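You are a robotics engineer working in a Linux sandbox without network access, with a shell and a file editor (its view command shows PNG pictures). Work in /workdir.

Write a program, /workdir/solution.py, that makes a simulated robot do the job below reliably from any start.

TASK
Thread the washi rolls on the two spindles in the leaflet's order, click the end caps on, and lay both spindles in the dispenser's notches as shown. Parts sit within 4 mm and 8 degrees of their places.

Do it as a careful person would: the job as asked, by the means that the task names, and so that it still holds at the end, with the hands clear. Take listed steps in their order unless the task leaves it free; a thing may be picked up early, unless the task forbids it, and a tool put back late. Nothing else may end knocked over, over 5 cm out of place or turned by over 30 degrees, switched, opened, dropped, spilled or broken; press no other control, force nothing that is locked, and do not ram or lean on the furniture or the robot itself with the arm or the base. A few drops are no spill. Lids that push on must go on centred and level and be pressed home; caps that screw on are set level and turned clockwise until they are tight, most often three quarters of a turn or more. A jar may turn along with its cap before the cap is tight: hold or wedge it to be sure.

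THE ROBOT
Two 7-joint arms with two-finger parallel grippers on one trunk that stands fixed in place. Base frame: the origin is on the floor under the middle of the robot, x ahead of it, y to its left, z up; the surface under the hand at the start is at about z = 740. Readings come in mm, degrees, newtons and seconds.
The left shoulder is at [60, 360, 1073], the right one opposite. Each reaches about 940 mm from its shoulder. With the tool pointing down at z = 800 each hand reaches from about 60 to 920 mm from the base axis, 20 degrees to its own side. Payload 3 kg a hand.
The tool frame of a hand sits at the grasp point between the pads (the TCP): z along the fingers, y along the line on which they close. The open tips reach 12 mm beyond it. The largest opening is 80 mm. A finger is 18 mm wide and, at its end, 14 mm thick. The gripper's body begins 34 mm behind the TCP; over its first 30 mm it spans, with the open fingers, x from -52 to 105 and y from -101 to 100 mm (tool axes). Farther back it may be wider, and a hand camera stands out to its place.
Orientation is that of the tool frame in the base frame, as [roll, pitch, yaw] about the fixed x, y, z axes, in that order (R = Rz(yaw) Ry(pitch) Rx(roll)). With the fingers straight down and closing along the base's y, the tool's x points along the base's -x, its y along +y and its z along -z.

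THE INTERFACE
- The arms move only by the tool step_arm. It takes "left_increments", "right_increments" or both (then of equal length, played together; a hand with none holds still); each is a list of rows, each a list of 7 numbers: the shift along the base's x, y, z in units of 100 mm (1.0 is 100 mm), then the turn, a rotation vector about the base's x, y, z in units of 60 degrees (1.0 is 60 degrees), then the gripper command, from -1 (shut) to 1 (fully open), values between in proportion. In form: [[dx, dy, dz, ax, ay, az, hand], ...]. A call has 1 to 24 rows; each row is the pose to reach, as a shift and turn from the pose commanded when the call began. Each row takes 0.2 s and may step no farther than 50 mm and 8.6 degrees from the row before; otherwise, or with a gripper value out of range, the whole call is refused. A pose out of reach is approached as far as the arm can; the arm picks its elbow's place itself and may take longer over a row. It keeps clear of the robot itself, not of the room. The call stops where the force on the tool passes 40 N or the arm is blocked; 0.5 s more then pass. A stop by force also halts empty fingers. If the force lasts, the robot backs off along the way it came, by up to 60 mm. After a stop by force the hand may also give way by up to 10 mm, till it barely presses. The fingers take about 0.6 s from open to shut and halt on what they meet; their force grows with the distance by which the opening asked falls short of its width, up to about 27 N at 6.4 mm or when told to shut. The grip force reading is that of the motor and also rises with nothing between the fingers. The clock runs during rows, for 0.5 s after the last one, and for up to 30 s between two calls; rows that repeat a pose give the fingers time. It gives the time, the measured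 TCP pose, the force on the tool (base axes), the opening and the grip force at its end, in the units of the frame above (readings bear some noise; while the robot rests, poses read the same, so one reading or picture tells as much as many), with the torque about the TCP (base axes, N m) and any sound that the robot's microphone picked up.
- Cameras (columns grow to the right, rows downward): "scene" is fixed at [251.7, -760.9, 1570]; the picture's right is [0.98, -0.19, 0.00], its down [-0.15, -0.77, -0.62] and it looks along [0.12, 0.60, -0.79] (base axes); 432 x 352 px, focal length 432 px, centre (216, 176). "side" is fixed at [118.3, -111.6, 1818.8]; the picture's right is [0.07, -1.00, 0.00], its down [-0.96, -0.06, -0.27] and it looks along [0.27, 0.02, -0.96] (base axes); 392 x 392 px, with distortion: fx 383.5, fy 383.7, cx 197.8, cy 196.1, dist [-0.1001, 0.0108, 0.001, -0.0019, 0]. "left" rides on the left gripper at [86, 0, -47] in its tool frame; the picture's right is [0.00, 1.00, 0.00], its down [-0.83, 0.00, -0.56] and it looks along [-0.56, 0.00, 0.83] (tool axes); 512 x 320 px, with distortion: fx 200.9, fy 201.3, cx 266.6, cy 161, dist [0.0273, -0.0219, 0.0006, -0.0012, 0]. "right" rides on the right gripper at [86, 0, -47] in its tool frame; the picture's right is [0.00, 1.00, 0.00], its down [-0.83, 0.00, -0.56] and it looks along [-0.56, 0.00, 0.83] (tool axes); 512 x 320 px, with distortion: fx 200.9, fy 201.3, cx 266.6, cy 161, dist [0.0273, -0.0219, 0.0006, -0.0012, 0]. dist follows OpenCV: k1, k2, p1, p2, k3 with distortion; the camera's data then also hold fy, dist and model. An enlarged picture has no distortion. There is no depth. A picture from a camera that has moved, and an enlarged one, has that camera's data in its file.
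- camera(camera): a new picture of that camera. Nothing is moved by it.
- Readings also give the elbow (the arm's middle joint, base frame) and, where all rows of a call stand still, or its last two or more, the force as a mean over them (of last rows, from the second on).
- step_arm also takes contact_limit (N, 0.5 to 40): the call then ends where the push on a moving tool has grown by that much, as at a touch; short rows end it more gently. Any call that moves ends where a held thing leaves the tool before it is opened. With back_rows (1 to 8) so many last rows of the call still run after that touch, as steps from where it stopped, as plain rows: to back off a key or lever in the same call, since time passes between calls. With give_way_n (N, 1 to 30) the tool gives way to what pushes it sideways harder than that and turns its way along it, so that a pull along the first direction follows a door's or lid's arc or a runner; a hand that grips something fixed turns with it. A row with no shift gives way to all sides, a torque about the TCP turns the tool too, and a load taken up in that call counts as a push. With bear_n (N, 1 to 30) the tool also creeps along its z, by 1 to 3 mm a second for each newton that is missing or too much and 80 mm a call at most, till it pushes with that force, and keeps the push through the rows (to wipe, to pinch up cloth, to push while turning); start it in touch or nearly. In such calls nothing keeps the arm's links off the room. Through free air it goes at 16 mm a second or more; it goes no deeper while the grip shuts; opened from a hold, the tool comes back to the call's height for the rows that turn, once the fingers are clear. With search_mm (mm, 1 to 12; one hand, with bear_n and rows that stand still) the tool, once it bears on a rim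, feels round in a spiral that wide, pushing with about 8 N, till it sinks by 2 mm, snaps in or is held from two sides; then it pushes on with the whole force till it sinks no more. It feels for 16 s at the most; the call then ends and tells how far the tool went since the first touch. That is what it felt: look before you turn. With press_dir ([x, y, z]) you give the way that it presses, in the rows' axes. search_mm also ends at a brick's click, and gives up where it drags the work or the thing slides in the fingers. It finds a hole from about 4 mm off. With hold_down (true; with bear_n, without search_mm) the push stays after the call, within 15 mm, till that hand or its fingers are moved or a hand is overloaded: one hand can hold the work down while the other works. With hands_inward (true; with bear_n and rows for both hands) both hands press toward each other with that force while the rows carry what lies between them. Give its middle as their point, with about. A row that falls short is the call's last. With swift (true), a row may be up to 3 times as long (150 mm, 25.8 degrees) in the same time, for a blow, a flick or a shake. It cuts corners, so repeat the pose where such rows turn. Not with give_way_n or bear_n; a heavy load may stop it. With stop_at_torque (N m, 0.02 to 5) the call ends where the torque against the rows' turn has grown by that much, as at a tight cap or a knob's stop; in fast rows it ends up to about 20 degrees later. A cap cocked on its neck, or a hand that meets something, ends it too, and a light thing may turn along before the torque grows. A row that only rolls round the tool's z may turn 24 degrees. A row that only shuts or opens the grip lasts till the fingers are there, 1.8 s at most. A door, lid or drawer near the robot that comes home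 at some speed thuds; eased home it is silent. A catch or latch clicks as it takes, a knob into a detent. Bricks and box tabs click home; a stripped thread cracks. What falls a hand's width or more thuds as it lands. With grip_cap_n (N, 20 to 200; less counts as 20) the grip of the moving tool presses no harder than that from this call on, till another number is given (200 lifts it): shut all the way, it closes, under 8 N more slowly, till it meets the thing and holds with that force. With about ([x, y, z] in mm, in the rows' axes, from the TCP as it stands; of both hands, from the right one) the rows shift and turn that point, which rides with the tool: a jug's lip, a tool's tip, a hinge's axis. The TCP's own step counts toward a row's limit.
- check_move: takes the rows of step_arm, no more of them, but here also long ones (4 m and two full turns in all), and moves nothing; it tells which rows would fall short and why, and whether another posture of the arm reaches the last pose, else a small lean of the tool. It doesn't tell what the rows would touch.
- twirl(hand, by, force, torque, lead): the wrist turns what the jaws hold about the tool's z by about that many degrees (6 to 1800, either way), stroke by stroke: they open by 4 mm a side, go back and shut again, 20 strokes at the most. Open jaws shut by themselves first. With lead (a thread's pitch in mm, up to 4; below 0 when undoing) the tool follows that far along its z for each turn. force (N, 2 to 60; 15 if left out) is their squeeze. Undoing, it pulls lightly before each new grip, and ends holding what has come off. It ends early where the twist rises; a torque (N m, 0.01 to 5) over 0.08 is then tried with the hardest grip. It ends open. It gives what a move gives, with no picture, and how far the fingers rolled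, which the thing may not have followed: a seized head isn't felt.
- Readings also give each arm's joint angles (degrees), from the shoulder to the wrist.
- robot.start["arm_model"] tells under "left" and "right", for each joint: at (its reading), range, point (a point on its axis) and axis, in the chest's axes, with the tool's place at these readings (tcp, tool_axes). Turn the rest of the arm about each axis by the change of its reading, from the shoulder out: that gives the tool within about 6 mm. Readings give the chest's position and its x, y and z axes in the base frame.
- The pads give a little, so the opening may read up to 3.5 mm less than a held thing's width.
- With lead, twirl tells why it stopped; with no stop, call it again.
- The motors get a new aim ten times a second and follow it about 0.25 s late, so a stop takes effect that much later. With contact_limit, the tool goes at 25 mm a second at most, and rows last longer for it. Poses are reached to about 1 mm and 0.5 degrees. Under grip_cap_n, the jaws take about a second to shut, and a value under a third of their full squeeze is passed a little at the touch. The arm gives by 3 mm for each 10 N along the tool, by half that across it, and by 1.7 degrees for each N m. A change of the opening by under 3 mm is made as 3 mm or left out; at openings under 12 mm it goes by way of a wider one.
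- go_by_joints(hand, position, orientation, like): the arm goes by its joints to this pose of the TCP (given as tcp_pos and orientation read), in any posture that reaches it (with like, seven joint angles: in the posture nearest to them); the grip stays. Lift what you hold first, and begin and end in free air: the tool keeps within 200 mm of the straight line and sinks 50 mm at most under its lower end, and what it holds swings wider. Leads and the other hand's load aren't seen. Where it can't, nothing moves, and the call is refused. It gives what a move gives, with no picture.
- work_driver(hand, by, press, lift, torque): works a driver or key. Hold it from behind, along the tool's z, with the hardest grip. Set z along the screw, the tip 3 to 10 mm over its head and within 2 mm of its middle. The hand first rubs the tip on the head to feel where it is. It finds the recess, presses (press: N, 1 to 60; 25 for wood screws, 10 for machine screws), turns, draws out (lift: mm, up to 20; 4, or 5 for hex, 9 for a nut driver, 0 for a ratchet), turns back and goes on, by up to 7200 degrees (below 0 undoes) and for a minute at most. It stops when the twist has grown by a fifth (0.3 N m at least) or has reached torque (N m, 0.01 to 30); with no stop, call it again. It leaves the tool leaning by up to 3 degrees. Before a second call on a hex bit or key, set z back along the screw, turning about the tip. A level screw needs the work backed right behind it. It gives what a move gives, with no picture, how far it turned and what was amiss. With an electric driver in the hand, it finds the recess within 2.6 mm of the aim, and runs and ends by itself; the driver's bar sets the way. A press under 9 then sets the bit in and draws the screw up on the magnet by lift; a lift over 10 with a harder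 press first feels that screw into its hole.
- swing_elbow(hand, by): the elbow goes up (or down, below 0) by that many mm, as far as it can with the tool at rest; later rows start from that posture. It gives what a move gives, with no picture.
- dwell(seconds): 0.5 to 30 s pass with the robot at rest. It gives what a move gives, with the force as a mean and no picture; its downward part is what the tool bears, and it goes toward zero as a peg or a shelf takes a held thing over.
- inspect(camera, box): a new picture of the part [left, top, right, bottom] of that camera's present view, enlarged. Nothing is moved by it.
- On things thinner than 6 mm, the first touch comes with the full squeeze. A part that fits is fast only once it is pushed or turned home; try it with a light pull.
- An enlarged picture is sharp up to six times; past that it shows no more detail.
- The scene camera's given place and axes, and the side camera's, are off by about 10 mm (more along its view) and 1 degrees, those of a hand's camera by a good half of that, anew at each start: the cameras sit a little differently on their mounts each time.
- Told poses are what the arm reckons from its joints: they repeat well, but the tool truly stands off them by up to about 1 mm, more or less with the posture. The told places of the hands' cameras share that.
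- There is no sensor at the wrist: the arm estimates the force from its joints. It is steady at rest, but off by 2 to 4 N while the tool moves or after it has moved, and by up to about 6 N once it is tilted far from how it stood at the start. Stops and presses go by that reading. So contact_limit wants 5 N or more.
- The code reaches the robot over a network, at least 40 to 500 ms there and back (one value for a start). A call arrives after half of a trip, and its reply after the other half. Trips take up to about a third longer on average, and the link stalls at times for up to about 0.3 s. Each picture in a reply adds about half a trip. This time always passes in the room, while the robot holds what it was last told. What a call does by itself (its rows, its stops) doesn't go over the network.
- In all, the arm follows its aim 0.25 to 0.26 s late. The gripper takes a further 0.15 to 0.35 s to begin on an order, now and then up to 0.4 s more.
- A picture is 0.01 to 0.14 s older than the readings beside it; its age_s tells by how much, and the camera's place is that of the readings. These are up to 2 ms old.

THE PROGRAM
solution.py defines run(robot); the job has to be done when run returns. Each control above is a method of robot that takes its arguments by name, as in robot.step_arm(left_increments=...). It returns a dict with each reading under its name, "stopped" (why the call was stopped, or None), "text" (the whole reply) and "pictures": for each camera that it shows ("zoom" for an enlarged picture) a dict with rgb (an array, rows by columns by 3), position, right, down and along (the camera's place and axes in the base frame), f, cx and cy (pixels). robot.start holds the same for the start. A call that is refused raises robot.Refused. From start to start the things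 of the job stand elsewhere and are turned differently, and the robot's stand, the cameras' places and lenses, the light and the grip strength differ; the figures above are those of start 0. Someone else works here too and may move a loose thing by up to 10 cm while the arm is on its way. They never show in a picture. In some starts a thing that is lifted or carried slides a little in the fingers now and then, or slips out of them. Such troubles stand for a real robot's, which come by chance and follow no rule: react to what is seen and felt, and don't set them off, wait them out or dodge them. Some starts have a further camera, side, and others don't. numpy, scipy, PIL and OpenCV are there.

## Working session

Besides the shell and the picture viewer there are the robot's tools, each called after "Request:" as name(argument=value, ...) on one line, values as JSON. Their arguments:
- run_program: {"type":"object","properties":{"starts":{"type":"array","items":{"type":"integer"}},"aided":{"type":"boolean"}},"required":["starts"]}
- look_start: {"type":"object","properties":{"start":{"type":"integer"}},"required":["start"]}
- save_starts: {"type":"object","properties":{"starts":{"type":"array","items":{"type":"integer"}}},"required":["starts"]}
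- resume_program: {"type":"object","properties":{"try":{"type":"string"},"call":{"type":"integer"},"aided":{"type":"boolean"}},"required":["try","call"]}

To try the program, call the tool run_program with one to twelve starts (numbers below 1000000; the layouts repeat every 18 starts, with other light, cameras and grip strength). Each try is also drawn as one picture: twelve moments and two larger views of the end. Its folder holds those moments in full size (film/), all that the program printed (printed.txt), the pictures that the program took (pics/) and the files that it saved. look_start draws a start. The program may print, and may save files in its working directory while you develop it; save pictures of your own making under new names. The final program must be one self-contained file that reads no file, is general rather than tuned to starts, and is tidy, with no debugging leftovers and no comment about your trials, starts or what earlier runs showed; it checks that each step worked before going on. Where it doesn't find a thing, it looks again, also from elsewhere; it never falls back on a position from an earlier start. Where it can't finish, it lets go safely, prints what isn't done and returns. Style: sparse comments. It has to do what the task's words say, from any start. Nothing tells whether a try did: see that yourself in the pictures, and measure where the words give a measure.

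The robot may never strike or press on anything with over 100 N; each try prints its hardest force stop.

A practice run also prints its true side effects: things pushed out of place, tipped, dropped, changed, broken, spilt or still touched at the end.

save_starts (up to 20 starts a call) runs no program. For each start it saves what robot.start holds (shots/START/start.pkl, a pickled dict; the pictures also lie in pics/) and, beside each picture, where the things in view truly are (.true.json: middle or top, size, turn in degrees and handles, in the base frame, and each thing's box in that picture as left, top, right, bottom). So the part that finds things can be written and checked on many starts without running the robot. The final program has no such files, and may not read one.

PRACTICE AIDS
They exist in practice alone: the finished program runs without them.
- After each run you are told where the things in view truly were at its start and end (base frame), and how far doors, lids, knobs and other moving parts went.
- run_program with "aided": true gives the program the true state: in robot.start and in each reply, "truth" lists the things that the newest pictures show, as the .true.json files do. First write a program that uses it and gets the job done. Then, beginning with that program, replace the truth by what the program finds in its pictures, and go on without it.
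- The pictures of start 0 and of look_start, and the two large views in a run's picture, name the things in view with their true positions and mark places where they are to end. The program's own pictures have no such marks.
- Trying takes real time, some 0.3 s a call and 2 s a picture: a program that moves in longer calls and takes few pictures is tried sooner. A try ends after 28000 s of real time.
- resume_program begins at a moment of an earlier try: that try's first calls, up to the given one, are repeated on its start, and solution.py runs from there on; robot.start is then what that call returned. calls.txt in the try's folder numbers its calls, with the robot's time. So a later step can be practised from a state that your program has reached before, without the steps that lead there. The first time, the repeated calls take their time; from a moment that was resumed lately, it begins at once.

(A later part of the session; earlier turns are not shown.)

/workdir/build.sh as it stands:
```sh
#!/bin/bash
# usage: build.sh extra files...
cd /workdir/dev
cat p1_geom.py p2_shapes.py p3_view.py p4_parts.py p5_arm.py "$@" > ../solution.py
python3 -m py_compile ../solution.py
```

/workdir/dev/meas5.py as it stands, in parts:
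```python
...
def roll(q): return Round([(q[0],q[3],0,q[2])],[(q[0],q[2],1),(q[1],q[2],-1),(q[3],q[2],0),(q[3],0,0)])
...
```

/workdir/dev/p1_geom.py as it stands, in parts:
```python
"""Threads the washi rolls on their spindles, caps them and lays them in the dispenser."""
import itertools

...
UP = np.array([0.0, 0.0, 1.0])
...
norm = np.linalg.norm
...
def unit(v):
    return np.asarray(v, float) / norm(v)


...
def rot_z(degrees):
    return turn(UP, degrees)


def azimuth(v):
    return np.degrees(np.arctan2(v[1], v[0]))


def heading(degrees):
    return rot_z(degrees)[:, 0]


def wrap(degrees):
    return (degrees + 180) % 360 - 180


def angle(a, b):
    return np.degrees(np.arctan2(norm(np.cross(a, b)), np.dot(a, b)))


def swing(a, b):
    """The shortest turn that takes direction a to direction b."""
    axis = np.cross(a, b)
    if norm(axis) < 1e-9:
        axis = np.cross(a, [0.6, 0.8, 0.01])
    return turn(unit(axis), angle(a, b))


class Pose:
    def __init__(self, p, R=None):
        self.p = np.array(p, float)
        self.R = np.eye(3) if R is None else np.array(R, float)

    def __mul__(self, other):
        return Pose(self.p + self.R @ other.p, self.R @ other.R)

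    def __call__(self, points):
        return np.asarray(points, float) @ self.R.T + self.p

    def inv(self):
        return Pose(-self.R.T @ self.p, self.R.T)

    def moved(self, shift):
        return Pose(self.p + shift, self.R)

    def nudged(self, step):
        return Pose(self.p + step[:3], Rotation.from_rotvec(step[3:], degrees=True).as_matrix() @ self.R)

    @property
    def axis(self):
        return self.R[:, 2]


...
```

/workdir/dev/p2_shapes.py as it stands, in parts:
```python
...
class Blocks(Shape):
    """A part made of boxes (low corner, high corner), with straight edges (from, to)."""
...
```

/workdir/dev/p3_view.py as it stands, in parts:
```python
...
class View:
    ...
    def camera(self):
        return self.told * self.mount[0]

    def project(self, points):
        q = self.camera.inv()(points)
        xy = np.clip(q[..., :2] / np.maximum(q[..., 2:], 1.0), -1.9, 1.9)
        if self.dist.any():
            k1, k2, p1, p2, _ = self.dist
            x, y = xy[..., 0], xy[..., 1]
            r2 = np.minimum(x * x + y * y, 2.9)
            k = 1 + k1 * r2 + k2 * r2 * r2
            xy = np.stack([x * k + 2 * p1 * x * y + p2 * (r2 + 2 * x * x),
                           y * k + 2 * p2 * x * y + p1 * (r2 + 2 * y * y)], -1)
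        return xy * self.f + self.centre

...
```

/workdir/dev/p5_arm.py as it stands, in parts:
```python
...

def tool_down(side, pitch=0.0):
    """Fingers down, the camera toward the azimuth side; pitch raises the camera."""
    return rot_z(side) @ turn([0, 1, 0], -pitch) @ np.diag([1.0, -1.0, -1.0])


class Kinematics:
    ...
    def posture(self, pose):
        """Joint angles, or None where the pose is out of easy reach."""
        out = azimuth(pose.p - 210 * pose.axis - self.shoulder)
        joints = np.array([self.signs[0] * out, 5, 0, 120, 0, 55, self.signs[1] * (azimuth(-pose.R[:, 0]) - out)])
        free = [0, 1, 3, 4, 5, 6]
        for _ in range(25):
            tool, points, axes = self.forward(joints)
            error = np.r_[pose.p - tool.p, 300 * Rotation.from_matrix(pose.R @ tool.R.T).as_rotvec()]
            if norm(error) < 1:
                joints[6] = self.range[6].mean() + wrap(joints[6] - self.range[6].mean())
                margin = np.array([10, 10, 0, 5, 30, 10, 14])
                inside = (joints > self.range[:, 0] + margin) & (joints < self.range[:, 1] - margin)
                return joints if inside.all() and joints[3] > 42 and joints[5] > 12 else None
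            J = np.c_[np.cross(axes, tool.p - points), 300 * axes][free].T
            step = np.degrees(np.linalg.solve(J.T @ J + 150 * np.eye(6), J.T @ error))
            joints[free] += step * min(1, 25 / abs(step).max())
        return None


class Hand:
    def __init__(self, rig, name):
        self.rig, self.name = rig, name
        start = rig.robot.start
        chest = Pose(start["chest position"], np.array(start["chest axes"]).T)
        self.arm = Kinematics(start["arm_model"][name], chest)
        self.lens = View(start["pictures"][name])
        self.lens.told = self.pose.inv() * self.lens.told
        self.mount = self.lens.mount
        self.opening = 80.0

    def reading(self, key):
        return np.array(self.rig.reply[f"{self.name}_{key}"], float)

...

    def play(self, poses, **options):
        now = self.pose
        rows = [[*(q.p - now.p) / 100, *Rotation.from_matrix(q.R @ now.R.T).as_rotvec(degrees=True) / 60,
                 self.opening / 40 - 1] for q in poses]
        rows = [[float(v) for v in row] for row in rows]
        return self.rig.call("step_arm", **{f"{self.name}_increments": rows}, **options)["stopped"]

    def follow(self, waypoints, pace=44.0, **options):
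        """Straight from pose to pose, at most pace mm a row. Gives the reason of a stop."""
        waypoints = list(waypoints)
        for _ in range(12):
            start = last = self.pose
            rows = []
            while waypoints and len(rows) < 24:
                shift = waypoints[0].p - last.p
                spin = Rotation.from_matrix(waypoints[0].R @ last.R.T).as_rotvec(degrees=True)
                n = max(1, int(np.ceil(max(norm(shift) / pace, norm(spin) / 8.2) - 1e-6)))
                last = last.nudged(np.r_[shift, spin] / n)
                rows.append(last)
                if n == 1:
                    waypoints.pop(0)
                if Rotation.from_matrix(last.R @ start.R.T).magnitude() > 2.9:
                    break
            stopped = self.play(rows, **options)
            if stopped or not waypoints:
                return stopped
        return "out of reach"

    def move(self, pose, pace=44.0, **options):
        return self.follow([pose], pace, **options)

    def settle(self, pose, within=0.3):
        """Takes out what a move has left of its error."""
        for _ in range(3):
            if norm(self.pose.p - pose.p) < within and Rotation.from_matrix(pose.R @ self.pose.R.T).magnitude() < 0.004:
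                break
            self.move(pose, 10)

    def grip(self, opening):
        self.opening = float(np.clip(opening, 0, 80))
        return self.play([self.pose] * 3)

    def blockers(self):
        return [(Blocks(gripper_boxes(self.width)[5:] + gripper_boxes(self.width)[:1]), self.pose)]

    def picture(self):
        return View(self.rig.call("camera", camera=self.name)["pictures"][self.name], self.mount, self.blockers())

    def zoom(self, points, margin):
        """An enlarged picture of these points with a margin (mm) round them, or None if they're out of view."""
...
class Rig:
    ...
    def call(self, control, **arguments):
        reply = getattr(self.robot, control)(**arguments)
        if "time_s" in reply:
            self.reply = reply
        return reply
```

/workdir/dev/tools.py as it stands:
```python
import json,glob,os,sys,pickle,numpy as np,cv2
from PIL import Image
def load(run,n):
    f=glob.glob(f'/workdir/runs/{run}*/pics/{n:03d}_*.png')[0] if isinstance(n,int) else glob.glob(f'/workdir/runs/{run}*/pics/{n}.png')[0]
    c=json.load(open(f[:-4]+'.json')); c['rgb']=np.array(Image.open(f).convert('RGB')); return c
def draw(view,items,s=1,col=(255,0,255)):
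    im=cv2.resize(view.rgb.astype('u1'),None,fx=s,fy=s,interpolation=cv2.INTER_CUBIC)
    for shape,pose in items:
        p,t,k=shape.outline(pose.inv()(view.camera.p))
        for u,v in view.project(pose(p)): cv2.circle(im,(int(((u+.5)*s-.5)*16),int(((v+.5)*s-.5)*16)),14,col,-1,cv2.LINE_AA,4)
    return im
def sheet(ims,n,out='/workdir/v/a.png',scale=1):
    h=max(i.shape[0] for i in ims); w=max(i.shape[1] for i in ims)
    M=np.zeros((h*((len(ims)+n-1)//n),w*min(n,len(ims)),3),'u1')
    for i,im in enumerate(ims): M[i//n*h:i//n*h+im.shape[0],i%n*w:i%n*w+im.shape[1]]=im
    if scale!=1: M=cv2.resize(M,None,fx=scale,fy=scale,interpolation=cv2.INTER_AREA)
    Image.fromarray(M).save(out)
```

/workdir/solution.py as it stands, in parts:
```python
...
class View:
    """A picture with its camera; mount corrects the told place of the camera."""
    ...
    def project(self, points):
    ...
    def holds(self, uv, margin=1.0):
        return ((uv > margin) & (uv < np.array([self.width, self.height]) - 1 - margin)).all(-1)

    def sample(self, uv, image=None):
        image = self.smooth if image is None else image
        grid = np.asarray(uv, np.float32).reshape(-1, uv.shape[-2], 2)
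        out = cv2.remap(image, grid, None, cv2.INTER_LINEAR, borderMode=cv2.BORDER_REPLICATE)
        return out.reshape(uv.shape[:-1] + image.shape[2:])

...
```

```bash
cd /workdir; sed -e "s/{'stops so far.*//" runs/005_start0/printed.txt | cut -c1-260 | head -120
```

```text
   #1 step l t2 [430.0, 449.7, 1130.1] [-179.9, 0.2, 180.0] F[0.9, -4.6, -1.4] w80.0 J[3, -33, -14, 141, -8, 71, -6]  
   #2 step r t4 [516.6, -400.9, 909.8] [180.0, 0.0, -179.9] F[-0.4, 2.4, 1.9] w49.9 J[-5, 0, 0, 145, 0, 34, -5]  
   #3 step r t4 [517.4, -401.2, 870.9] [180.0, 0.0, -179.9] F[0.7, 1.6, 1.0] w49.9 J[-5, 6, 0, 145, 0, 28, -5]  
   #4 step r t6 [517.7, -401.9, 835.3] [-180.0, -0.1, 179.6] F[-0.1, 2.1, 0.3] w49.9 J[-5, 12, 0, 145, 0, 22, -4]  
   #5 step r t7 [517.8, -401.1, 835.3] [180.0, -0.1, -179.9] F[-2.5, 2.5, 1.3] w49.9 J[-5, 12, 0, 145, 0, 22, -5]  
   #6 step r t7 [516.6, -400.6, 836.4] [180.0, 0.0, -179.9] F[-1.6, 2.2, 1.3] w49.9 J[-5, 11, 0, 145, 0, 22, -5]  
   #7 step r t8 [517.1, -402.5, 835.2] [180.0, -0.1, -179.9] F[0.8, 1.6, 2.4] w49.9 J[-5, 12, 0, 145, 0, 22, -5]  
   #8 step r t10 [517.0, -402.5, 835.4] [-179.9, 0.3, -179.9] F[-0.8, 2.8, 2.2] w27.1 J[-5, 12, 0, 145, 0, 22, -5]  
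time_s: 9.8
left_tcp_pos: [429.8, 449.8, 1130.1]
left_orientation: [180.0, 0.1, 180.0]
left_force: [0.0, -1.2, -0.8]
left_mean force: [-0.06, -1.24, -0.89]
left_wrist_torque: [0.1, 0.02, 0.11]
left_grip_width: 80.0
left_gripper_force: 0.0
left_joint angles: [3.5, -33.2, -14.5, 141.0, -8.3, 71.4, -6.1]
left_elbow: [-44.9, 387.1, 1381.1]
right_tcp_pos: [517.0, -402.5, 835.4]
right_orientation: [-179.9, 0.3, -179.9]
right_force: [-0.8, 2.8, 2.2]
right_mean force: [-0.51, 2.73, 2.24]
right_wrist_torque: [-0.18, -0.04, 0.03]
right_grip_width: 27.1
right_gripper_force: 26.6
right_joint angles: [-5.6, 12.0, 0.2, 145.4, -0.3, 22.3, -5.1]
right_elbow: [205.8, -374.0, 1365.1]
right joints allow a turn about the tool's z of: [170.0, -250.0]
chest position: [-0.1, -0.1, 1072.9]
chest axes: [[1.0, 0.0, 0.0], [0.0, 1.0, 0.0], [0.0, 0.0, 1.0]]
   #9 step r t11 [517.3, -401.7, 895.4] [-179.9, 0.2, -179.9] F[-0.8, 2.6, 0.5] w27.1 J[-5, 2, 0, 145, 0, 31, -5]  
   #10 inspect {'camera': 'right', 'box': [119, 124, 432, 320]}
inhand [ 0.46  1.84 85.66] [ -0.31  -0.86 -56.99] 0.7472216425432349
   #11 step r t13 [407.5, -195.5, 895.6] [-179.3, 0.4, 179.8] F[0.1, 1.6, 1.2] w27.1 J[9, -8, 16, 159, 3, 29, 23]  
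   #12 step r t14 [407.1, -194.7, 854.0] [-179.2, 0.4, 179.9] F[-1.1, 1.7, 1.0] w27.1 J[8, 0, 17, 159, -2, 21, 27]  
   #13 inspect {'camera': 'right', 'box': [116, 124, 430, 320]}
inhand [ 0.75  1.48 86.24] [ -0.51  -0.86 -56.99] 0.7408269800240009
   #14 inspect {'camera': 'right', 'box': [218, 111, 322, 176]}
[ 407.17 -194.37  749.68] 0.5729253203357261
   #15 step r t15 [406.8, -195.1, 851.2] [-179.2, 0.3, 179.9] F[-0.4, 1.9, 1.1] w27.1 J[8, 0, 17, 159, -2, 20, 27]  
   #16 step r t15 [406.9, -194.0, 850.9] [-179.2, 0.3, 179.9] F[-1.7, 2.0, -0.5] w27.1 J[8, 0, 17, 159, -2, 20, 28]  
   #17 step r t16 [407.6, -195.3, 850.6] [-179.1, 0.8, 179.9] F[0.4, 2.5, -1.2] w27.1 J[8, 0, 17, 159, -3, 20, 28]  
   #18 step r t17 [407.1, -194.0, 850.6] [-179.3, 0.3, 179.8] F[0.2, 2.0, 1.1] w27.1 J[8, 0, 17, 159, -2, 20, 28]  
   #19 step r t19 [407.6, -194.3, 835.4] [-178.6, 0.6, 179.8] F[0.0, 0.3, 5.1] w27.1 J[8, 3, 16, 158, -8, 18, 32]  
[ 407.75 -194.93  749.14]
   #20 step r t20 [407.5, -195.1, 835.3] [-178.6, 0.6, 179.8] F[-0.3, 0.3, 1.7] w50.1 J[8, 3, 16, 158, -8, 17, 32]  
   #21 step r t22 [406.8, -194.7, 909.1] [-178.7, 0.7, 179.8] F[-0.4, 2.5, 0.8] w50.1 J[9, -11, 17, 158, 3, 31, 23]  
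   #22 step r t24 [335.6, -131.9, 909.8] [-179.9, 0.0, -124.7] F[-1.4, 1.5, 1.7] w62.1 J[25, -15, 15, 163, 7, 32, -20]  
   #23 inspect {'camera': 'right', 'box': [220, 90, 318, 151]}
roll [ 334.82 -130.38  750.2 ] 0.9348196023662974
   #24 step r t25 [336.0, -129.2, 808.8] [-179.0, -0.6, -125.1] F[-0.7, 2.3, 1.0] w62.1 J[24, 6, 12, 162, -13, 11, -5] stopped in row 3 (right hand): the force on the tool passed its limit at 493 N (the readings are from after the stop); the commanded pose is 
   #25 step r t26 [343.8, -129.0, 803.2] [-174.3, 0.4, -124.9] F[0.7, 2.4, 1.0] w62.1 J[40, 8, -4, 160, -29, 9, 9] stopped in row 5 (right hand): the force on the tool passed its limit at 53 N (the readings are from after the stop); the commanded pose is now t
   #26 step r t28 [341.9, -127.9, 802.7] [-175.6, 0.4, -124.6] F[-0.3, 2.3, 3.5] w0.0 J[37, 8, -1, 161, -24, 9, 5]  
   #27 step r t30 [341.6, -128.7, 898.9] [-175.8, 0.4, -124.7] F[-1.6, 2.7, -0.7] w0.0 J[36, -12, 4, 163, -6, 27, -9]  
   #28 step r t32 [407.9, -194.3, 900.1] [179.9, 0.1, 179.8] F[0.2, 1.8, 0.2] w0.0 J[24, -8, 1, 158, 0, 29, 25]  
   #29 inspect {'camera': 'right', 'box': [202, 133, 360, 232]}
inhand [ 5.99  8.43 51.9 ] [  0.12  -3.71 -56.88] 0.08386876599242377
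   #30 inspect {'camera': 'right', 'box': [163, 104, 375, 236]}
sp [ 406.96 -194.14  749.69] [ 406.74 -194.28  866.69] 0.7742459335951202
   #31 step r t33 [412.7, -199.7, 901.6] [-175.9, 0.2, -179.9] F[-0.9, 3.5, 0.6] w0.0 J[22, -8, 2, 157, -6, 32, 30]  
   #32 step r t34 [413.1, -198.8, 902.7] [-176.5, -0.2, -179.9] F[-0.3, 2.5, 2.5] w0.0 J[22, -8, 2, 156, -5, 33, 29]  
   #33 step r t34 [412.8, -199.9, 901.5] [-176.5, -0.2, -179.9] F[0.3, 2.1, 1.7] w0.0 J[22, -8, 2, 157, -5, 32, 29]  
   #34 step r t35 [412.3, -199.1, 902.4] [-176.4, 0.3, -179.9] F[-0.6, 1.4, 1.7] w0.0 J[22, -8, 2, 157, -5, 32, 29]  
   #35 step r t37 [413.0, -199.2, 878.5] [-176.2, 0.0, -179.9] F[0.9, 2.8, 3.0] w0.0 J[22, -4, 2, 157, -6, 28, 30] stopped in row 6 (right hand): the force on the tool changed by as much as was asked; the commanded pose now lies on the row's line, as far along
   #36 step r t39 [413.6, -198.6, 881.1] [-176.5, 0.1, -179.9] F[-0.2, 2.8, 8.7] w60.0 J[22, -4, 2, 157, -6, 28, 30]  
   #37 step r t40 [412.5, -199.4, 896.6] [-176.1, 0.0, -179.9] F[0.4, 1.2, 2.4] w60.0 J[22, -7, 3, 157, -6, 31, 30]  
   #38 inspect {'camera': 'right', 'box': [210, 83, 353, 172]}
seat [ 0.07 -0.2  17.39] 0.12395222198345031
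   #39 step r t42 [428.7, -440.7, 909.8] [-179.9, 0.0, -180.0] F[-0.2, 1.9, 1.9] w63.0 J[5, -12, -19, 159, -7, 32, -6]  
   #40 inspect {'camera': 'right', 'box': [219, 90, 317, 151]}
roll [ 428.88 -440.45  750.05] 0.9043872068198783
   #41 step r t43 [429.6, -440.2, 788.6] [-180.0, -0.1, -180.0] F[-0.6, 2.5, 1.2] w63.0 J[4, 13, -12, 158, 17, 9, -24]  
   #42 step r t44 [428.6, -440.6, 763.8] [-180.0, -0.1, 179.9] F[-0.1, 1.0, 2.4] w63.0 J[0, 18, -6, 156, 22, 5, -28]  
   #43 step r t46 [428.5, -440.6, 763.8] [-180.0, -0.1, 179.9] F[0.0, 0.9, 2.3] w43.9 J[0, 18, -6, 156, 22, 5, -28]  
   #44 step r t47 [428.3, -440.7, 899.6] [-180.0, -0.1, 179.9] F[-0.6, 3.1, -0.2] w43.9 J[9, -10, -23, 160, -8, 30, -6]  
   #45 step r t49 [406.2, -193.9, 899.7] [-180.0, 0.0, 179.9] F[-0.4, 0.4, 2.6] w43.9 J[25, -8, 0, 158, 0, 30, 25]  
   #46 inspect {'camera': 'right', 'box': [161, 173, 382, 311]}
inhand [-0.92  0.53 13.72] [ -0.07  -0.09 -57.  ] 0.6823260029871108
   #47 inspect {'camera': 'right', 'box': [163, 106, 375, 238]}
sp [ 407.29 -194.4   749.82] [ 407.33 -194.53  866.82] 0.7282868575417488
   #48 step r t50 [406.9, -195.0, 863.3] [-180.0, 0.0, 179.9] F[-0.7, 3.0, 1.6] w43.9 J[25, -2, 0, 159, 0, 23, 25]  
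   #49 step r t51 [407.1, -194.9, 863.6] [-180.0, 0.0, 179.9] F[-0.7, 3.2, 1.2] w43.9 J[25, -2, 0, 159, 0, 23, 25]  
   #50 step r t52 [405.9, -195.2, 863.4] [-179.9, 0.5, 179.9] F[0.4, 2.4, 2.0] w43.9 J[25, -2, 0, 159, 0, 22, 26]  
   #51 step r t53 [406.3, -195.1, 863.4] [-180.0, 0.0, 179.9] F[-0.7, 1.0, 1.6] w43.9 J[25, -2, 0, 159, 0, 23, 25]  
   #52 step r t54 [406.9, -194.8, 835.8] [-180.0, 0.0, 179.9] F[0.2, 1.9, 1.4] w43.9 J[25, 3, 0, 159, 0, 17, 25]  
   #53 step r t56 [406.8, -194.8, 835.8] [-180.0, 0.0, 179.9] F[0.2, 2.0, 1.5] w59.8 J[25, 3, 0, 159, 0, 17, 25]  
   #54 step r t57 [406.3, -195.4, 899.9] [-180.0, 0.0, 179.9] F[0.1, 2.5, 0.3] w59.8 J[25, -9, 0, 159, 0, 30, 25]  
   #55 inspect {'camera': 'right', 'box': [196, 93, 342, 184]}
seat [ 0.15 -0.17 31.97] 0.2500341921957833
   #56 step r t60 [519.4, -498.7, 910.2] [179.7, -20.0, -179.7] F[-0.1, 1.0, 0.5] w62.8 J[8, 13, -24, 125, 0, 61, -16]  
   #57 inspect {'camera': 'right', 'box': [224, 136, 311, 190]}
roll [ 519.56 -496.79  749.75] 0.7860707714071805
   #58 step r t61 [520.4, -495.7, 790.4] [179.9, -20.3, 179.8] F[-1.8, 2.7, 2.5] w62.8 J[5, 28, -20, 125, 6, 47, -18]  
   #59 step r t62 [520.5, -497.0, 765.9] [180.0, -19.7, 179.7] F[-0.8, 0.4, 2.1] w62.8 J[4, 32, -18, 125, 8, 44, -19]  
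   #60 step r t64 [520.5, -496.5, 765.5] [-179.7, -19.8, 179.9] F[0.0, 2.0, 0.8] w43.2 J[4, 32, -19, 125, 7, 43, -19]  
   #61 step r t65 [520.9, -497.0, 899.9] [-179.7, -19.8, 179.9] F[0.7, 3.0, 0.6] w43.2 J[7, 14, -23, 126, 0, 59, -15]  
   #62 step r t67 [407.2, -194.0, 899.5] [180.0, -20.0, 179.9] F[0.1, -0.4, 0.1] w43.2 J[26, 0, -4, 145, 9, 54, 16]  
   #63 inspect {'camera': 'right', 'box': [168, 177, 372, 304]}
inhand [-4.16  0.38 14.7 ] [ 19.24  -0.45 -53.65] 0.6767870449628939
   #64 inspect {'camera': 'right', 'box': [185, 148, 352, 252]}
sp [ 407.36 -194.63  749.85] [ 407.38 -194.75  866.84] 0.7214506571909567
   #65 step r t68 [408.8, -195.9, 864.9] [-179.4, -19.8, 179.7] F[0.5, 1.3, 0.7] w43.2 J[26, 4, -3, 146, 9, 48, 15]  
   #66 step r t69 [408.0, -194.8, 864.9] [-179.9, -19.7, 179.9] F[-0.2, 1.0, 2.2] w43.2 J[26, 4, -3, 146, 10, 48, 14]  
   #67 step r t70 [408.0, -194.7, 865.0] [-179.4, -19.7, 179.7] F[-0.5, 0.5, 1.8] w43.2 J[26, 4, -3, 146, 9, 48, 15]  
   #68 step r t71 [409.1, -194.9, 864.9] [-179.4, -19.8, 179.7] F[-0.2, 1.0, 1.6] w43.2 J[26, 4, -3, 145, 9, 48, 15]  
   #69 step r t73 [408.2, -195.0, 837.6] [-179.9, -19.7, 179.8] F[-0.9, 1.1, 1.1] w43.2 J[26, 8, -3, 146, 11, 44, 13]  
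   #70 step r t74 [408.2, -195.0, 837.7] [-179.9, -19.7, 179.8] F[-0.9, 1.1, 1.2] w60.3 J[26, 8, -3, 146, 11, 44, 13]  
   #71 step r t75 [408.0, -195.1, 899.6] [-179.9, -19.6, 179.8] F[0.3, 0.1, 1.0] w60.3 J[26, 0, -3, 145, 9, 53, 16]  
   #72 inspect {'camera': 'right', 'box': [196, 132, 341, 222]}
seat [-0.28  1.4  46.54] 0.23748092304636725
   #73 step r t77 [596.7, -285.1, 909.6] [-179.7, -0.3, -180.0] F[0.1, 1.8, 1.2] w63.2 J[21, 12, -13, 128, 4, 39, 4]  
   #74 inspect {'camera': 'right', 'box': [219, 90, 317, 151]}
roll [ 596.29 -284.51  749.82] 0.9146140029458081
   #75 step r t78 [595.9, -284.7, 788.9] [-180.0, 0.1, 180.0] F[-1.2, 1.5, 1.4] w63.2 J[18, 28, -9, 127, 10, 24, 0]  
   #76 step r t80 [596.4, -284.7, 762.4] [-180.0, 0.1, 180.0] F[-0.3, 1.9, 0.9] w63.2 J[17, 32, -8, 126, 11, 21, 0]  
   #77 step r t81 [596.3, -284.7, 762.5] [-180.0, 0.1, 180.0] F[-0.4, 1.9, 1.0] w43.9 J[17, 32, -8, 126, 11, 21, 0]  
   #78 step r t83 [595.4, -284.7, 900.3] [-180.0, 0.1, 180.0] F[-0.4, 2.0, -0.4] w43.9 J[20, 13, -12, 129, 4, 37, 4]  
   #79 step r t84 [407.8, -194.8, 899.5] [-180.0, 0.1, 180.0] F[-1.9, 1.0, 1.6] w43.9 J[29, -8, -4, 158, -1, 29, 26]  
   #80 inspect {'camera': 'right', 'box': [159, 173, 384, 314]}
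inhand [ 0.28  0.12 12.48] [ -0.14  -0.07 -57.  ] 0.7150229116098918
```

View /workdir/runs/005_start0/film.png

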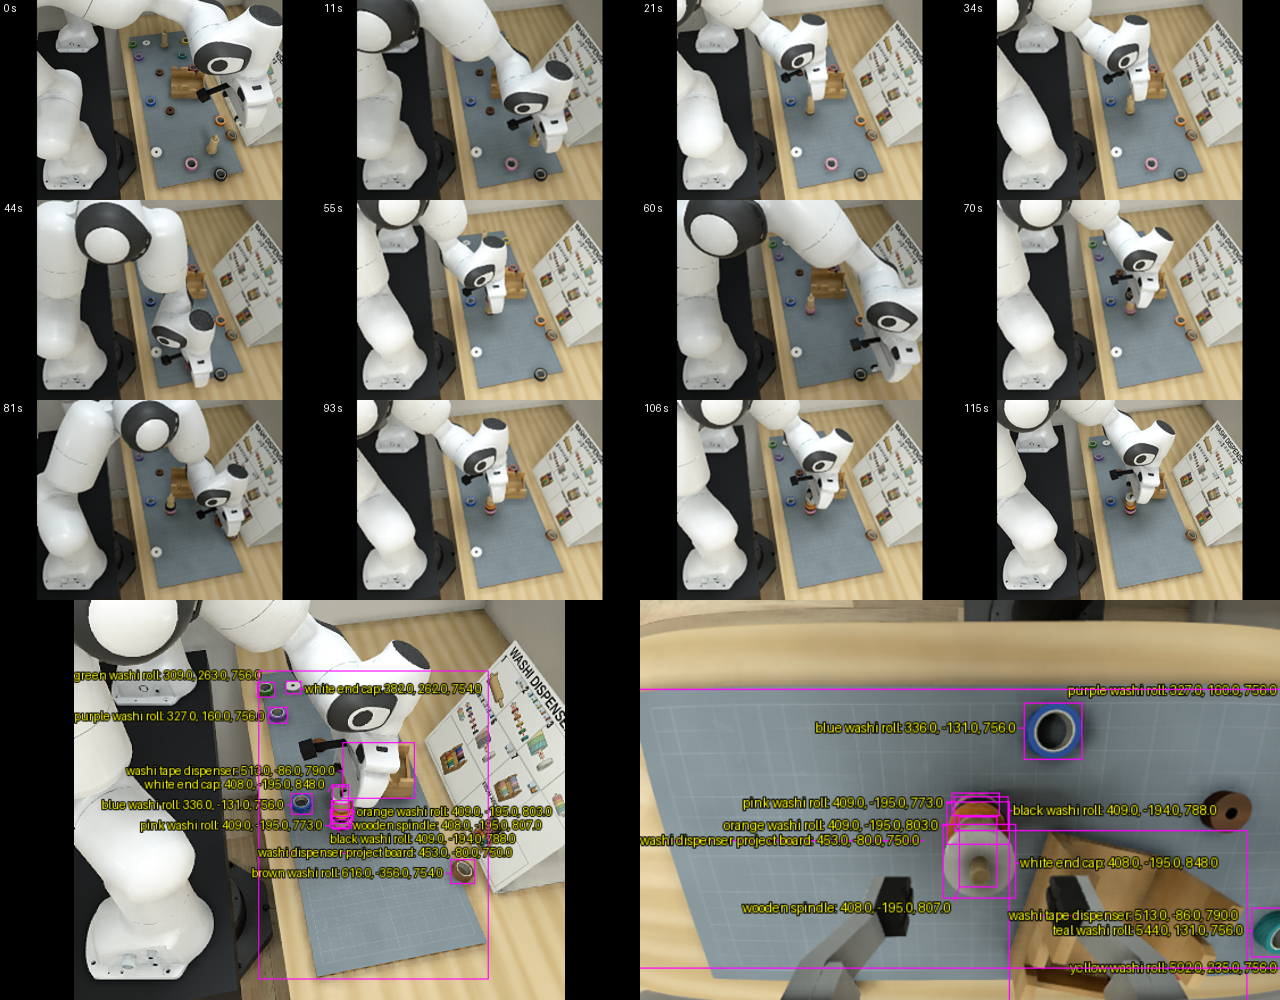

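```bash
cd /workdir; ls -l --time-style=full-iso runs/005_start0/pics/000_left.png runs/005_start0/film.png runs/005_start0/solution.py solution.py | cut -c30-; cat > dev/env.py <<'E'
import sys; sys.path.insert(0,'/workdir/dev')
from tools import *
for _f in sorted(glob.glob('/workdir/dev/p[0-9]_*.py')): exec(compile(open(_f).read(),_f,'exec'))
np.set_printoptions(precision=2,suppress=True,linewidth=170)
def shot(i): return pickle.load(open(f'/workdir/shots/{i}/start.pkl','rb'))
def truth(i):
    T={}
    for f in glob.glob(f'/workdir/shots/{i}/pics/*.true.json'):
        for t in json.load(open(f))['things']: T[(t['name'],tuple(t['centre']))]=t
    return list(T.values())
E
cat > dev/top.py <<'E'
exec(open('/workdir/dev/env.py').read())
for i in range(18):
    s=shot(i); print(i,s['left_tcp_pos'],s['right_tcp_pos'],s['left_orientation'],s['chest position'],[t['size'] for t in truth(i) if 'board' in t['name']])
ims=[]
for i,c in [(0,'side'),(5,'scene'),(2,'side'),(7,'side'),(12,'scene'),(4,'scene')]:
    v=View(shot(i)['pictures'][c]); Y,X=np.meshgrid(np.arange(900,-800,-3.),np.arange(1200,100,-3.))
    uv=v.project(np.stack([X,Y,0*X+745],-1)); im=(v.sample(uv,v.rgb)*v.holds(uv)[...,None]).astype('u1').copy()
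    for y in range(-700,900,100):
        for x in range(200,1200,100): cv2.circle(im,(int((900-y)/3),int((1200-x)/3)),2 if y else 3,(255,0,0),-1)
    ims.append(im)
sheet(ims,2)
E
python3 dev/top.py
```

```text
965 1970-01-01 00:00:00.000000000 +0000 runs/005_start0/film.png
390 1970-01-01 00:00:00.000000000 +0000 runs/005_start0/pics/000_left.png
343 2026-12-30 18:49:47.185919026 +0000 runs/005_start0/solution.py
343 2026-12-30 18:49:36.695186691 +0000 solution.py
0 [535.5, 155.4, 1067.5] [523.1, -416.0, 1051.4] [180.0, 0.1, 180.0] [-0.1, -0.1, 1072.9] []
1 [520.1, 136.7, 1109.2] [624.4, -303.2, 1058.1] [180.0, 0.0, 180.0] [-0.1, -0.0, 1073.1] [[840.0, 310.0, 21.0]]
2 [513.0, 470.4, 1089.8] [485.1, -19.4, 1078.3] [180.0, 0.0, -180.0] [0.0, -0.2, 1072.9] [[840.0, 310.0, 21.0]]
3 [627.1, 214.3, 1098.4] [519.9, -264.1, 1104.5] [-180.0, 0.0, 180.0] [-0.1, 0.2, 1073.0] [[840.0, 310.0, 21.0]]
4 [640.4, 224.2, 1052.1] [538.7, -251.7, 1102.8] [-180.0, -0.1, 180.0] [0.1, -0.1, 1073.1] [[840.0, 310.0, 21.0]]
5 [427.3, 324.3, 1029.1] [584.3, -136.3, 1110.3] [-180.0, -0.1, -180.0] [-0.1, 0.1, 1072.9] [[840.0, 310.0, 21.0]]
6 [588.8, 293.6, 1098.8] [569.8, -133.0, 1026.3] [-180.0, -0.1, -179.9] [-0.1, -0.1, 1072.9] []
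7 [537.0, 347.1, 1056.1] [624.6, -102.9, 1105.0] [-180.0, 0.0, -179.9] [0.2, -0.1, 1072.8] []
8 [500.1, 239.8, 1091.2] [593.1, -190.8, 1005.7] [180.0, 0.0, 180.0] [-0.0, -0.1, 1073.1] []
9 [581.0, 168.7, 1025.4] [570.0, -286.9, 1067.2] [-180.0, 0.0, 180.0] [-0.0, 0.1, 1073.0] [[840.0, 310.0, 21.0]]
10 [512.7, 236.4, 1063.8] [465.3, -224.0, 1068.9] [-180.0, 0.1, -179.9] [0.1, 0.1, 1072.9] [[840.0, 310.0, 21.0]]
11 [610.4, 312.7, 1004.5] [629.1, -242.0, 1091.5] [180.0, 0.0, -179.9] [0.3, 0.1, 1072.9] []
12 [480.3, 212.8, 1107.5] [610.3, -278.6, 1027.9] [180.0, 0.0, 180.0] [-0.0, -0.0, 1072.9] [[840.0, 310.0, 21.0]]
13 [482.5, 49.5, 1014.7] [449.8, -340.8, 1089.4] [-180.0, 0.0, 180.0] [-0.0, 0.2, 1073.0] [[840.0, 310.0, 21.0]]
14 [539.2, 285.2, 1084.7] [673.6, -140.2, 1037.2] [-180.0, 0.0, 180.0] [-0.0, -0.0, 1072.9] [[840.0, 310.0, 21.0]]
15 [564.6, 176.4, 1014.9] [559.6, -185.8, 1091.7] [180.0, 0.0, 180.0] [-0.0, -0.2, 1073.0] [[840.0, 310.0, 21.0]]
16 [584.3, 176.7, 1062.4] [576.0, -317.0, 1009.8] [180.0, 0.0, -180.0] [-0.2, -0.0, 1073.0] []
17 [489.7, 227.1, 1048.4] [623.7, -211.2, 1009.7] [180.0, 0.0, -179.9] [-0.1, 0.1, 1072.8] []
```

View /workdir/v/a.png

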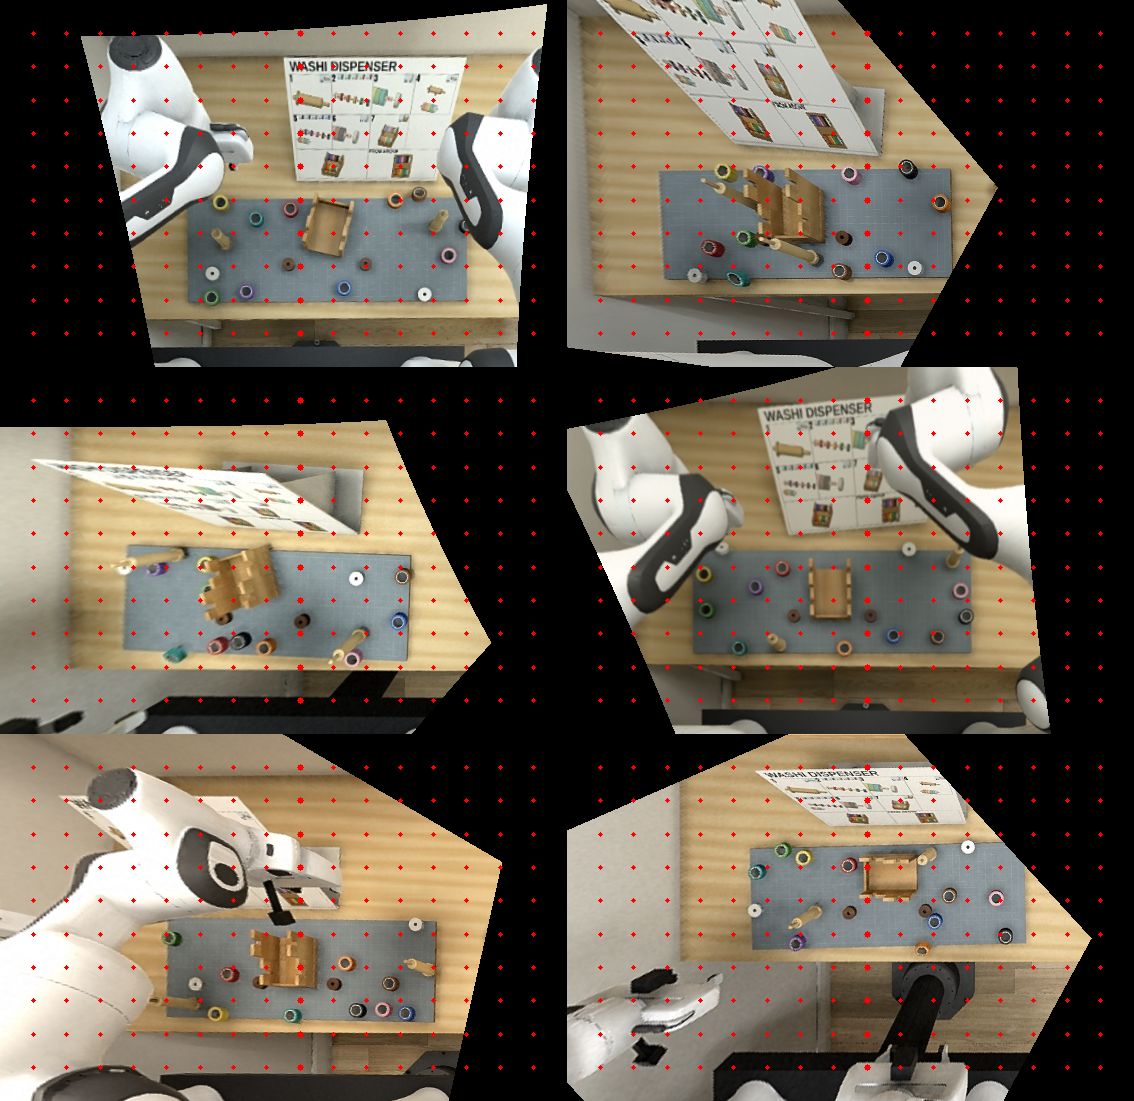

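```bash
cd /workdir; python3 - <<'E'
import re
s=open('dev/p5_arm.py').read()
a=s.index('    def play(self'); b=s.index('    def blockers(self')
s=s[:a]+'''    def play(self, poses, **options):
        """One call of rows. The pose last commanded is kept, and drawn toward the readings in free air."""
        rows = [[*(q.p - self.aim.p) / 100, *Rotation.from_matrix(q.R @ self.aim.R.T).as_rotvec(degrees=True) / 60,
                 self.opening / 40 - 1] for q in poses]
        rows = [[float(v) for v in row] for row in rows]
        stopped = self.rig.call("step_arm", **{f"{self.name}_increments": rows}, **options)["stopped"]
        lag = poses[-1].offset(self.pose)
        if stopped or "bear_n" in options or norm(lag[:3]) > 2.5 or norm(lag[3:]) > 1.5:
            self.aim, self.trust = self.pose, 1
        elif norm(self.aim.offset(poses[-1])) > 2:
            self.trust = min(self.trust + 1, 4)
            self.aim = poses[-1].nudged(lag / self.trust)
        else:
            self.aim = poses[-1]
        return stopped

    def follow(self, waypoints, pace=45.0, **options):
        """Straight from pose to pose, at most pace mm a row. Gives the reason of a stop."""
        waypoints = list(waypoints)
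        while waypoints:
            last, rows = self.aim, []
            while waypoints and len(rows) < 24 and norm(self.aim.offset(last)[3:]) < 165:
                step = last.offset(waypoints[0])
                n = max(1, int(np.ceil(max(norm(step[:3]) / pace, norm(step[3:]) / 8.3) - 1e-6)))
                last = last.nudged(step / n)
                rows.append(last)
                if n == 1:
                    waypoints.pop(0)
            stopped = self.play(rows, **options)
            if stopped or ("bear_n" not in options and norm(last.p - self.pose.p) > 12):
                return stopped or "fell short"
        return None

    def move(self, pose, pace=45.0, **options):
        return self.follow([pose], pace, **options)

    def feel(self, pose, force=9.0, pace=8.0):
        """A slow move that ends at a touch."""
        return self.move(pose, pace, contact_limit=force)

    def grip(self, opening):
        self.opening = float(np.clip(opening, 0, 80))
        return self.play([self.aim] * 2)

    def rise(self, height):
        if self.aim.p[2] < height - 1:
            return self.move(Pose([*self.aim.p[:2], height], self.aim.R), 30)
        return None

    def travel(self, goal):
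        """Round the shoulder to a pose, through free air, turning the way that the wrist allows."""
        start, joints, posture = self.aim, self.reading("joint angles"), self.arm.posture(goal)
        if posture is None:
            raise Trouble(f"the {self.name} hand can't reach {goal.p.round()}")
        a, b = start.p - self.arm.shoulder, goal.p - self.arm.shoulder
        sweep, radii = wrap(azimuth(b) - azimuth(a)), (norm(a[:2]), norm(b[:2]))
        leans = [start.R.T @ UP, goal.R.T @ UP]
        flats = [q.R @ swing(lean, -UP).T for q, lean in zip((start, goal), leans)]
        spin = wrap(azimuth(flats[1][:, 0]) - azimuth(flats[0][:, 0]))
        spin += 360 * round((self.arm.signs[1] * (posture[6] - joints[6]) + sweep - spin) / 360)
        length = max(norm(b - a), np.radians(abs(sweep)) * max(radii))
        n = int(np.ceil(max(1, length / 43, np.hypot(spin, angle(*leans)) / 8)))
        path = []
        for t in np.arange(1, n + 1) / n:
            p = self.arm.shoulder + heading(azimuth(a) + t * sweep) * (radii[0] + t * (radii[1] - radii[0]))
            p[2] = start.p[2] + t * (goal.p[2] - start.p[2])
            path.append(Pose(p, rot_z(t * spin) @ flats[0] @ swing(unit((1 - t) * leans[0] + t * leans[1]), -UP)))
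        stopped = self.follow(path)
        if stopped:
            raise Trouble(f"the {self.name} hand stopped on its way: {stopped}")

'''+s[b:]
s=s.replace("self.opening = 80.0\n","self.opening, self.aim, self.trust = 80.0, self.pose, 1\n")
s=s.replace("joints[5] > 12","joints[5] > 9")
s=s.replace('def tool_down','class Trouble(Exception):\n    """A step didn\'t go as meant."""\n\n\ndef tool_down')
open('dev/p5_arm.py','w').write(s)
s=open('dev/p1_geom.py').read()
s=s.replace('''    @property
    def axis''','''    def offset(self, other):
        """The shift and turn (degrees) that nudge this pose to the other."""
        return np.r_[other.p - self.p, Rotation.from_matrix(other.R @ self.R.T).as_rotvec(degrees=True)]

    @property
    def axis''')
open('dev/p1_geom.py','w').write(s)
E
cat > dev/p6_find.py <<'E'

# ---------------------------------------------------------------- finding things

MAT_HALF, MAT_THICK, TABLE = np.array([155.0, 420.0]), 9.0, 740.0
MAT_CORNERS = [(x * MAT_HALF[0], y * MAT_HALF[1], 0) for x, y in ((-1, -1), (-1, 1), (1, 1), (1, -1))]
MAT = Blocks([((*-MAT_HALF, -MAT_THICK), (*MAT_HALF, 0))], list(zip(MAT_CORNERS, np.roll(MAT_CORNERS, 1, 0))), 15)


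class Plan:
    """A level grid of points round a pose, on which pictures are laid out as seen from above."""

    def __init__(self, frame, half, cell):
        self.frame, self.cell = frame, cell
        x, y = (np.arange(-h, h + 1e-6, cell) for h in half)
        self.local = np.stack(np.broadcast_arrays(x[:, None], y[None], 0.0), -1)
        self.points = frame(self.local)

    def lay(self, view, height, image=None):
        uv = view.project(self.points + height * UP)
        return view.sample(uv, image), view.sample(uv, view.free) > 0.99

    def kernel(self, radius):
        n = int(np.ceil(radius / self.cell))
        return np.meshgrid(*[np.arange(-n, n + 1) * self.cell] * 2, indexing="ij")

    def peaks(self, score, apart, least):
        size = 2 * int(apart / self.cell) + 1
        top = (score >= cv2.dilate(score, np.ones((size, size), np.uint8))) & (score > least)
        return sorted(((float(score[i, j]), self.points[i, j], (i, j)) for i, j in zip(*np.nonzero(top))), key=lambda t: -t[0])


def blur(image, kernel):
    return cv2.filter2D(image.astype(np.float32), -1, (kernel / kernel.sum()).astype(np.float32), borderType=cv2.BORDER_CONSTANT)


def warmth(rgb):
    return (rgb[..., 0] - rgb[..., 2]) / (rgb[..., 0] + rgb[..., 2] + 20)


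def find_mat(views):
    """The blue-grey board on the wooden table."""
    plan = Plan(Pose([600, 0, TABLE + MAT_THICK]), (450, 800), 6.0)
    cool, seen = 0, 0
    for view in views:
        warm, ok = plan.lay(view, 0, warmth(view.smooth))
        if ok.sum() > 500:
            wood = np.percentile(warm[ok], 80)
            cool, seen = cool + ok * np.clip((wood - warm - 0.17) / 0.12, -1, 1), seen + ok
    cool = cool / np.maximum(seen, 1)
    x, y = plan.kernel(480)
    best = (-9, None)
    for yaw in np.arange(-15, 15.1, 1.5):
        local = np.stack([x, y], -1) @ rot_z(yaw)[:2, :2]
        out = (abs(local) - MAT_HALF).max(-1)
        score = blur(cool, out < -50) + blur(cool, (out > -50) & (out < 0)) - 2 * blur(cool, (out > 0) & (out < 35))
        i = np.unravel_index(score.argmax(), score.shape)
        best = max(best, (score[i], Pose(plan.points[i], rot_z(yaw))), key=lambda t: t[0])
    return best[1], float(best[0]) / 4

E
python3 - <<'E'
s=open('/workdir/dev/p3_view.py').read()
s=s.replace('''    def project(self''','''    @functools.cached_property
    def free(self):
        """1 where the picture isn't covered by the hand."""
        mask = np.ones((self.height, self.width), np.float32)
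        for shape, pose in self.blockers:
            for box in shape.boxes:
                corners = pose(list(itertools.product(*zip(box[0] - 1.5, box[1] + 1.5))))
                if (self.camera.inv()(corners)[:, 2] > 5).all():
                    cv2.fillConvexPoly(mask, cv2.convexHull(self.project(corners).round().astype(np.int32)), 0)
        mask[[0, -1]] = mask[:, [0, -1]] = 0
        return mask

    def project(self''')
open('/workdir/dev/p3_view.py','w').write(s)
s=open('/workdir/dev/p1_geom.py').read()
s=s.replace('import itertools','import functools\nimport itertools')
open('/workdir/dev/p1_geom.py','w').write(s)
E
cat > dev/t_mat.py <<'E'
exec(open('/workdir/dev/env.py').read())
import time
for i in range(18):
    s=shot(i); t=time.time()
    m,q=find_mat([View(s['pictures'][c]) for c in('scene','left','right')])
    print(i,m.p,round(azimuth(m.R[:,0]),1),round(q,2),[(t['centre'],t['yaw']+90) for t in truth(i) if 'board' in t['name']],round(time.time()-t,2))
E
python3 dev/t_mat.py
```

```text
0 [450. -74. 749.] 0.0 0.58 [] 0.24
1 [600. -32. 749.] -1.5 0.6 [([606.0, -44.0, 750.0], -1.0)] 0.21
2 [492.  94. 749.] -1.5 0.64 [([502.0, 96.0, 750.0], -2.0)] 0.21
3 [576. -62. 749.] 3.0 0.55 [([595.0, -62.0, 750.0], 2.0)] 0.21
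4 [708. -50. 749.] 1.5 0.62 [([705.0, -50.0, 750.0], 1.0)] 0.21
5 [504. 172. 749.] 1.5 0.47 [([497.0, 150.0, 750.0], 0.0)] 0.21
6 [504.  82. 749.] 0.0 0.64 [] 0.21
7 [492.  94. 749.] 0.0 0.61 [] 0.21
8 [444.  28. 749.] 1.5 0.4 [] 0.21
9 [552. -38. 749.] 0.0 0.56 [([551.0, -30.0, 750.0], 0.0)] 0.22
10 [462. -92. 749.] 1.5 0.58 [([445.0, -100.0, 750.0], 3.0)] 0.22
11 [498. -14. 749.] -1.5 0.65 [] 0.21
12 [492.  22. 749.] 0.0 0.54 [([492.0, 41.0, 750.0], -1.0)] 0.21
13 [450. -86. 749.] 0.0 0.63 [([451.0, -93.0, 750.0], 0.0)] 0.21
14 [564.  16. 749.] 0.0 0.65 [([550.0, 19.0, 750.0], 1.0)] 0.21
15 [540.  -8. 749.] 0.0 0.54 [([546.0, -13.0, 750.0], 1.0)] 0.2
16 [510. -68. 749.] 1.5 0.34 [] 0.2
17 [516. -32. 749.] 0.0 0.56 [] 0.2
```

```bash
cd /workdir; df -h . | tail -1; python3 - <<'E'
s=open('dev/p5_arm.py').read()
s=s.replace('''    def blockers(self):''','''    def viewpoints(self, point, distance, sides, pitches, floor):
        """Reachable poses from which the camera sees the point at that distance, the fingers above floor."""
        eye = self.lens.camera
        for pitch in pitches:
            for side in sides:
                R = tool_down(side, pitch)
                ray = R @ eye.R @ unit([0, -0.08, 1])
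                p = point - distance * ray - R @ eye.p
                pose = Pose(p - ray * min(0, (floor - p[2]) / ray[2]), R)
                if self.arm.posture(pose) is not None:
                    yield pose

    def inward(self, point):
        return azimuth(self.arm.shoulder - point)

    def blockers(self):''')
open('dev/p5_arm.py','w').write(s)
E
cat > dev/dbg.py <<'E'

import pickle, traceback, time as _time
np.set_printoptions(precision=2, suppress=True, linewidth=170)
LOG = []
TAG = ['']
_call = Rig.call
def _logged(self, control, **a):
    r = _call(self, control, **a)
    self.n = getattr(self, 'n', 0) + 1
    if 'time_s' in r:
        h = a.get('hand') or ('left' if 'left_increments' in a else 'right')
        extra = {k: v for k, v in r.items() if not k.startswith(('left', 'right', 'chest', 'stop')) and k not in ('text', 'pictures', 'time_s', 'truth')}
        print(f"   #{self.n} {control[:4]} {h[0]} t{r['time_s']:.0f} {r[h+'_tcp_pos']} {r[h+'_orientation']} F{r[h+'_force']} w{r[h+'_grip_width']} J{[int(j) for j in r[h+'_joint angles']]}", (r['stopped'] or '')[:130], extra or '')
    elif control in ('camera', 'inspect'):
        h = next((x for x in self.hands if x.name == a['camera']), None)
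        if h:
            LOG.append(dict(tag=TAG[0], hand=h.name, n=self.n, pose=(h.pose.p, h.pose.R), width=h.width, mount=(h.mount[0].p, h.mount[0].R), zoom=control == 'inspect', truth=r.get('truth')))
        else:
            LOG.append(dict(tag='fixed', n=self.n))
        print(f"   #{self.n} pic{len(LOG)-1} {a}")
    return r
Rig.call = _logged
def wrap_run(f):
    def g(robot):
        t = _time.time(); c = _time.process_time()
        try:
            f(robot)
        except Exception:
            traceback.print_exc(file=__import__('sys').stdout)
        pickle.dump(LOG, open('views.pkl', 'wb'))
        print('wall', round(_time.time() - t), 'cpu', round(_time.process_time() - c), 'pics', len(LOG))
    return g
E
cat > dev/t2.py <<'E'
def run(robot):
    rig=Rig(robot)
    mat,q=find_mat([View(robot.start['pictures'][c]) for c in('scene','left','right')])
    def park(h,s):
        h.rise(1100); h.travel(Pose([430,mat.p[1]+s*400,1130],tool_down(180)))
    park(rig.hands[1],-1)
    for h,s in zip(rig.hands,(1,-1)):
        h.rise(1000)
        for k,(x,y,ds) in enumerate([(0,200,0),(-40,330,0),(70,90,0),(-70,40,0)]):
            P=mat([x,s*y,0])
            h.travel(next(h.viewpoints(P,330,[180+ds],[30,20,10,0,-10],910)))
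            TAG[0]='survey'; h.picture(); TAG[0]='tile'; h.zoom(P,135)
            if k==0:
                rolls=[np.array(t['centre']) for t in rig.call('camera',camera=h.name)['truth'] if 'roll' in t['name'] and not t['tilt']]
                Q=min(rolls,key=lambda c:norm(c[:2]-[520,mat.p[1]+s*200]))+[0,0,8]
                print('target',Q)
                TAG[0]='calib'; h.zoom(Q,45)
                a=h.inward(Q)
                for side,pitches,d in [(0,[0,10,20],200),(75,[30,20,10,0],200),(75,[-10,0,10],320),(-75,[30,20,10,0],300),(-75,[-10,0,10],200)]:
                    g=next(h.viewpoints(Q,d,[a+side,a+side*.7],pitches,900),None)
                    if g: h.travel(g); h.zoom(Q,45)
                    else: print('no view')
        park(h,s)
run=wrap_run(run)
E
./build.sh p6_find.py dbg.py t2.py
```

```text
/dev/vda        252G  1.5G   80G   2% /
```

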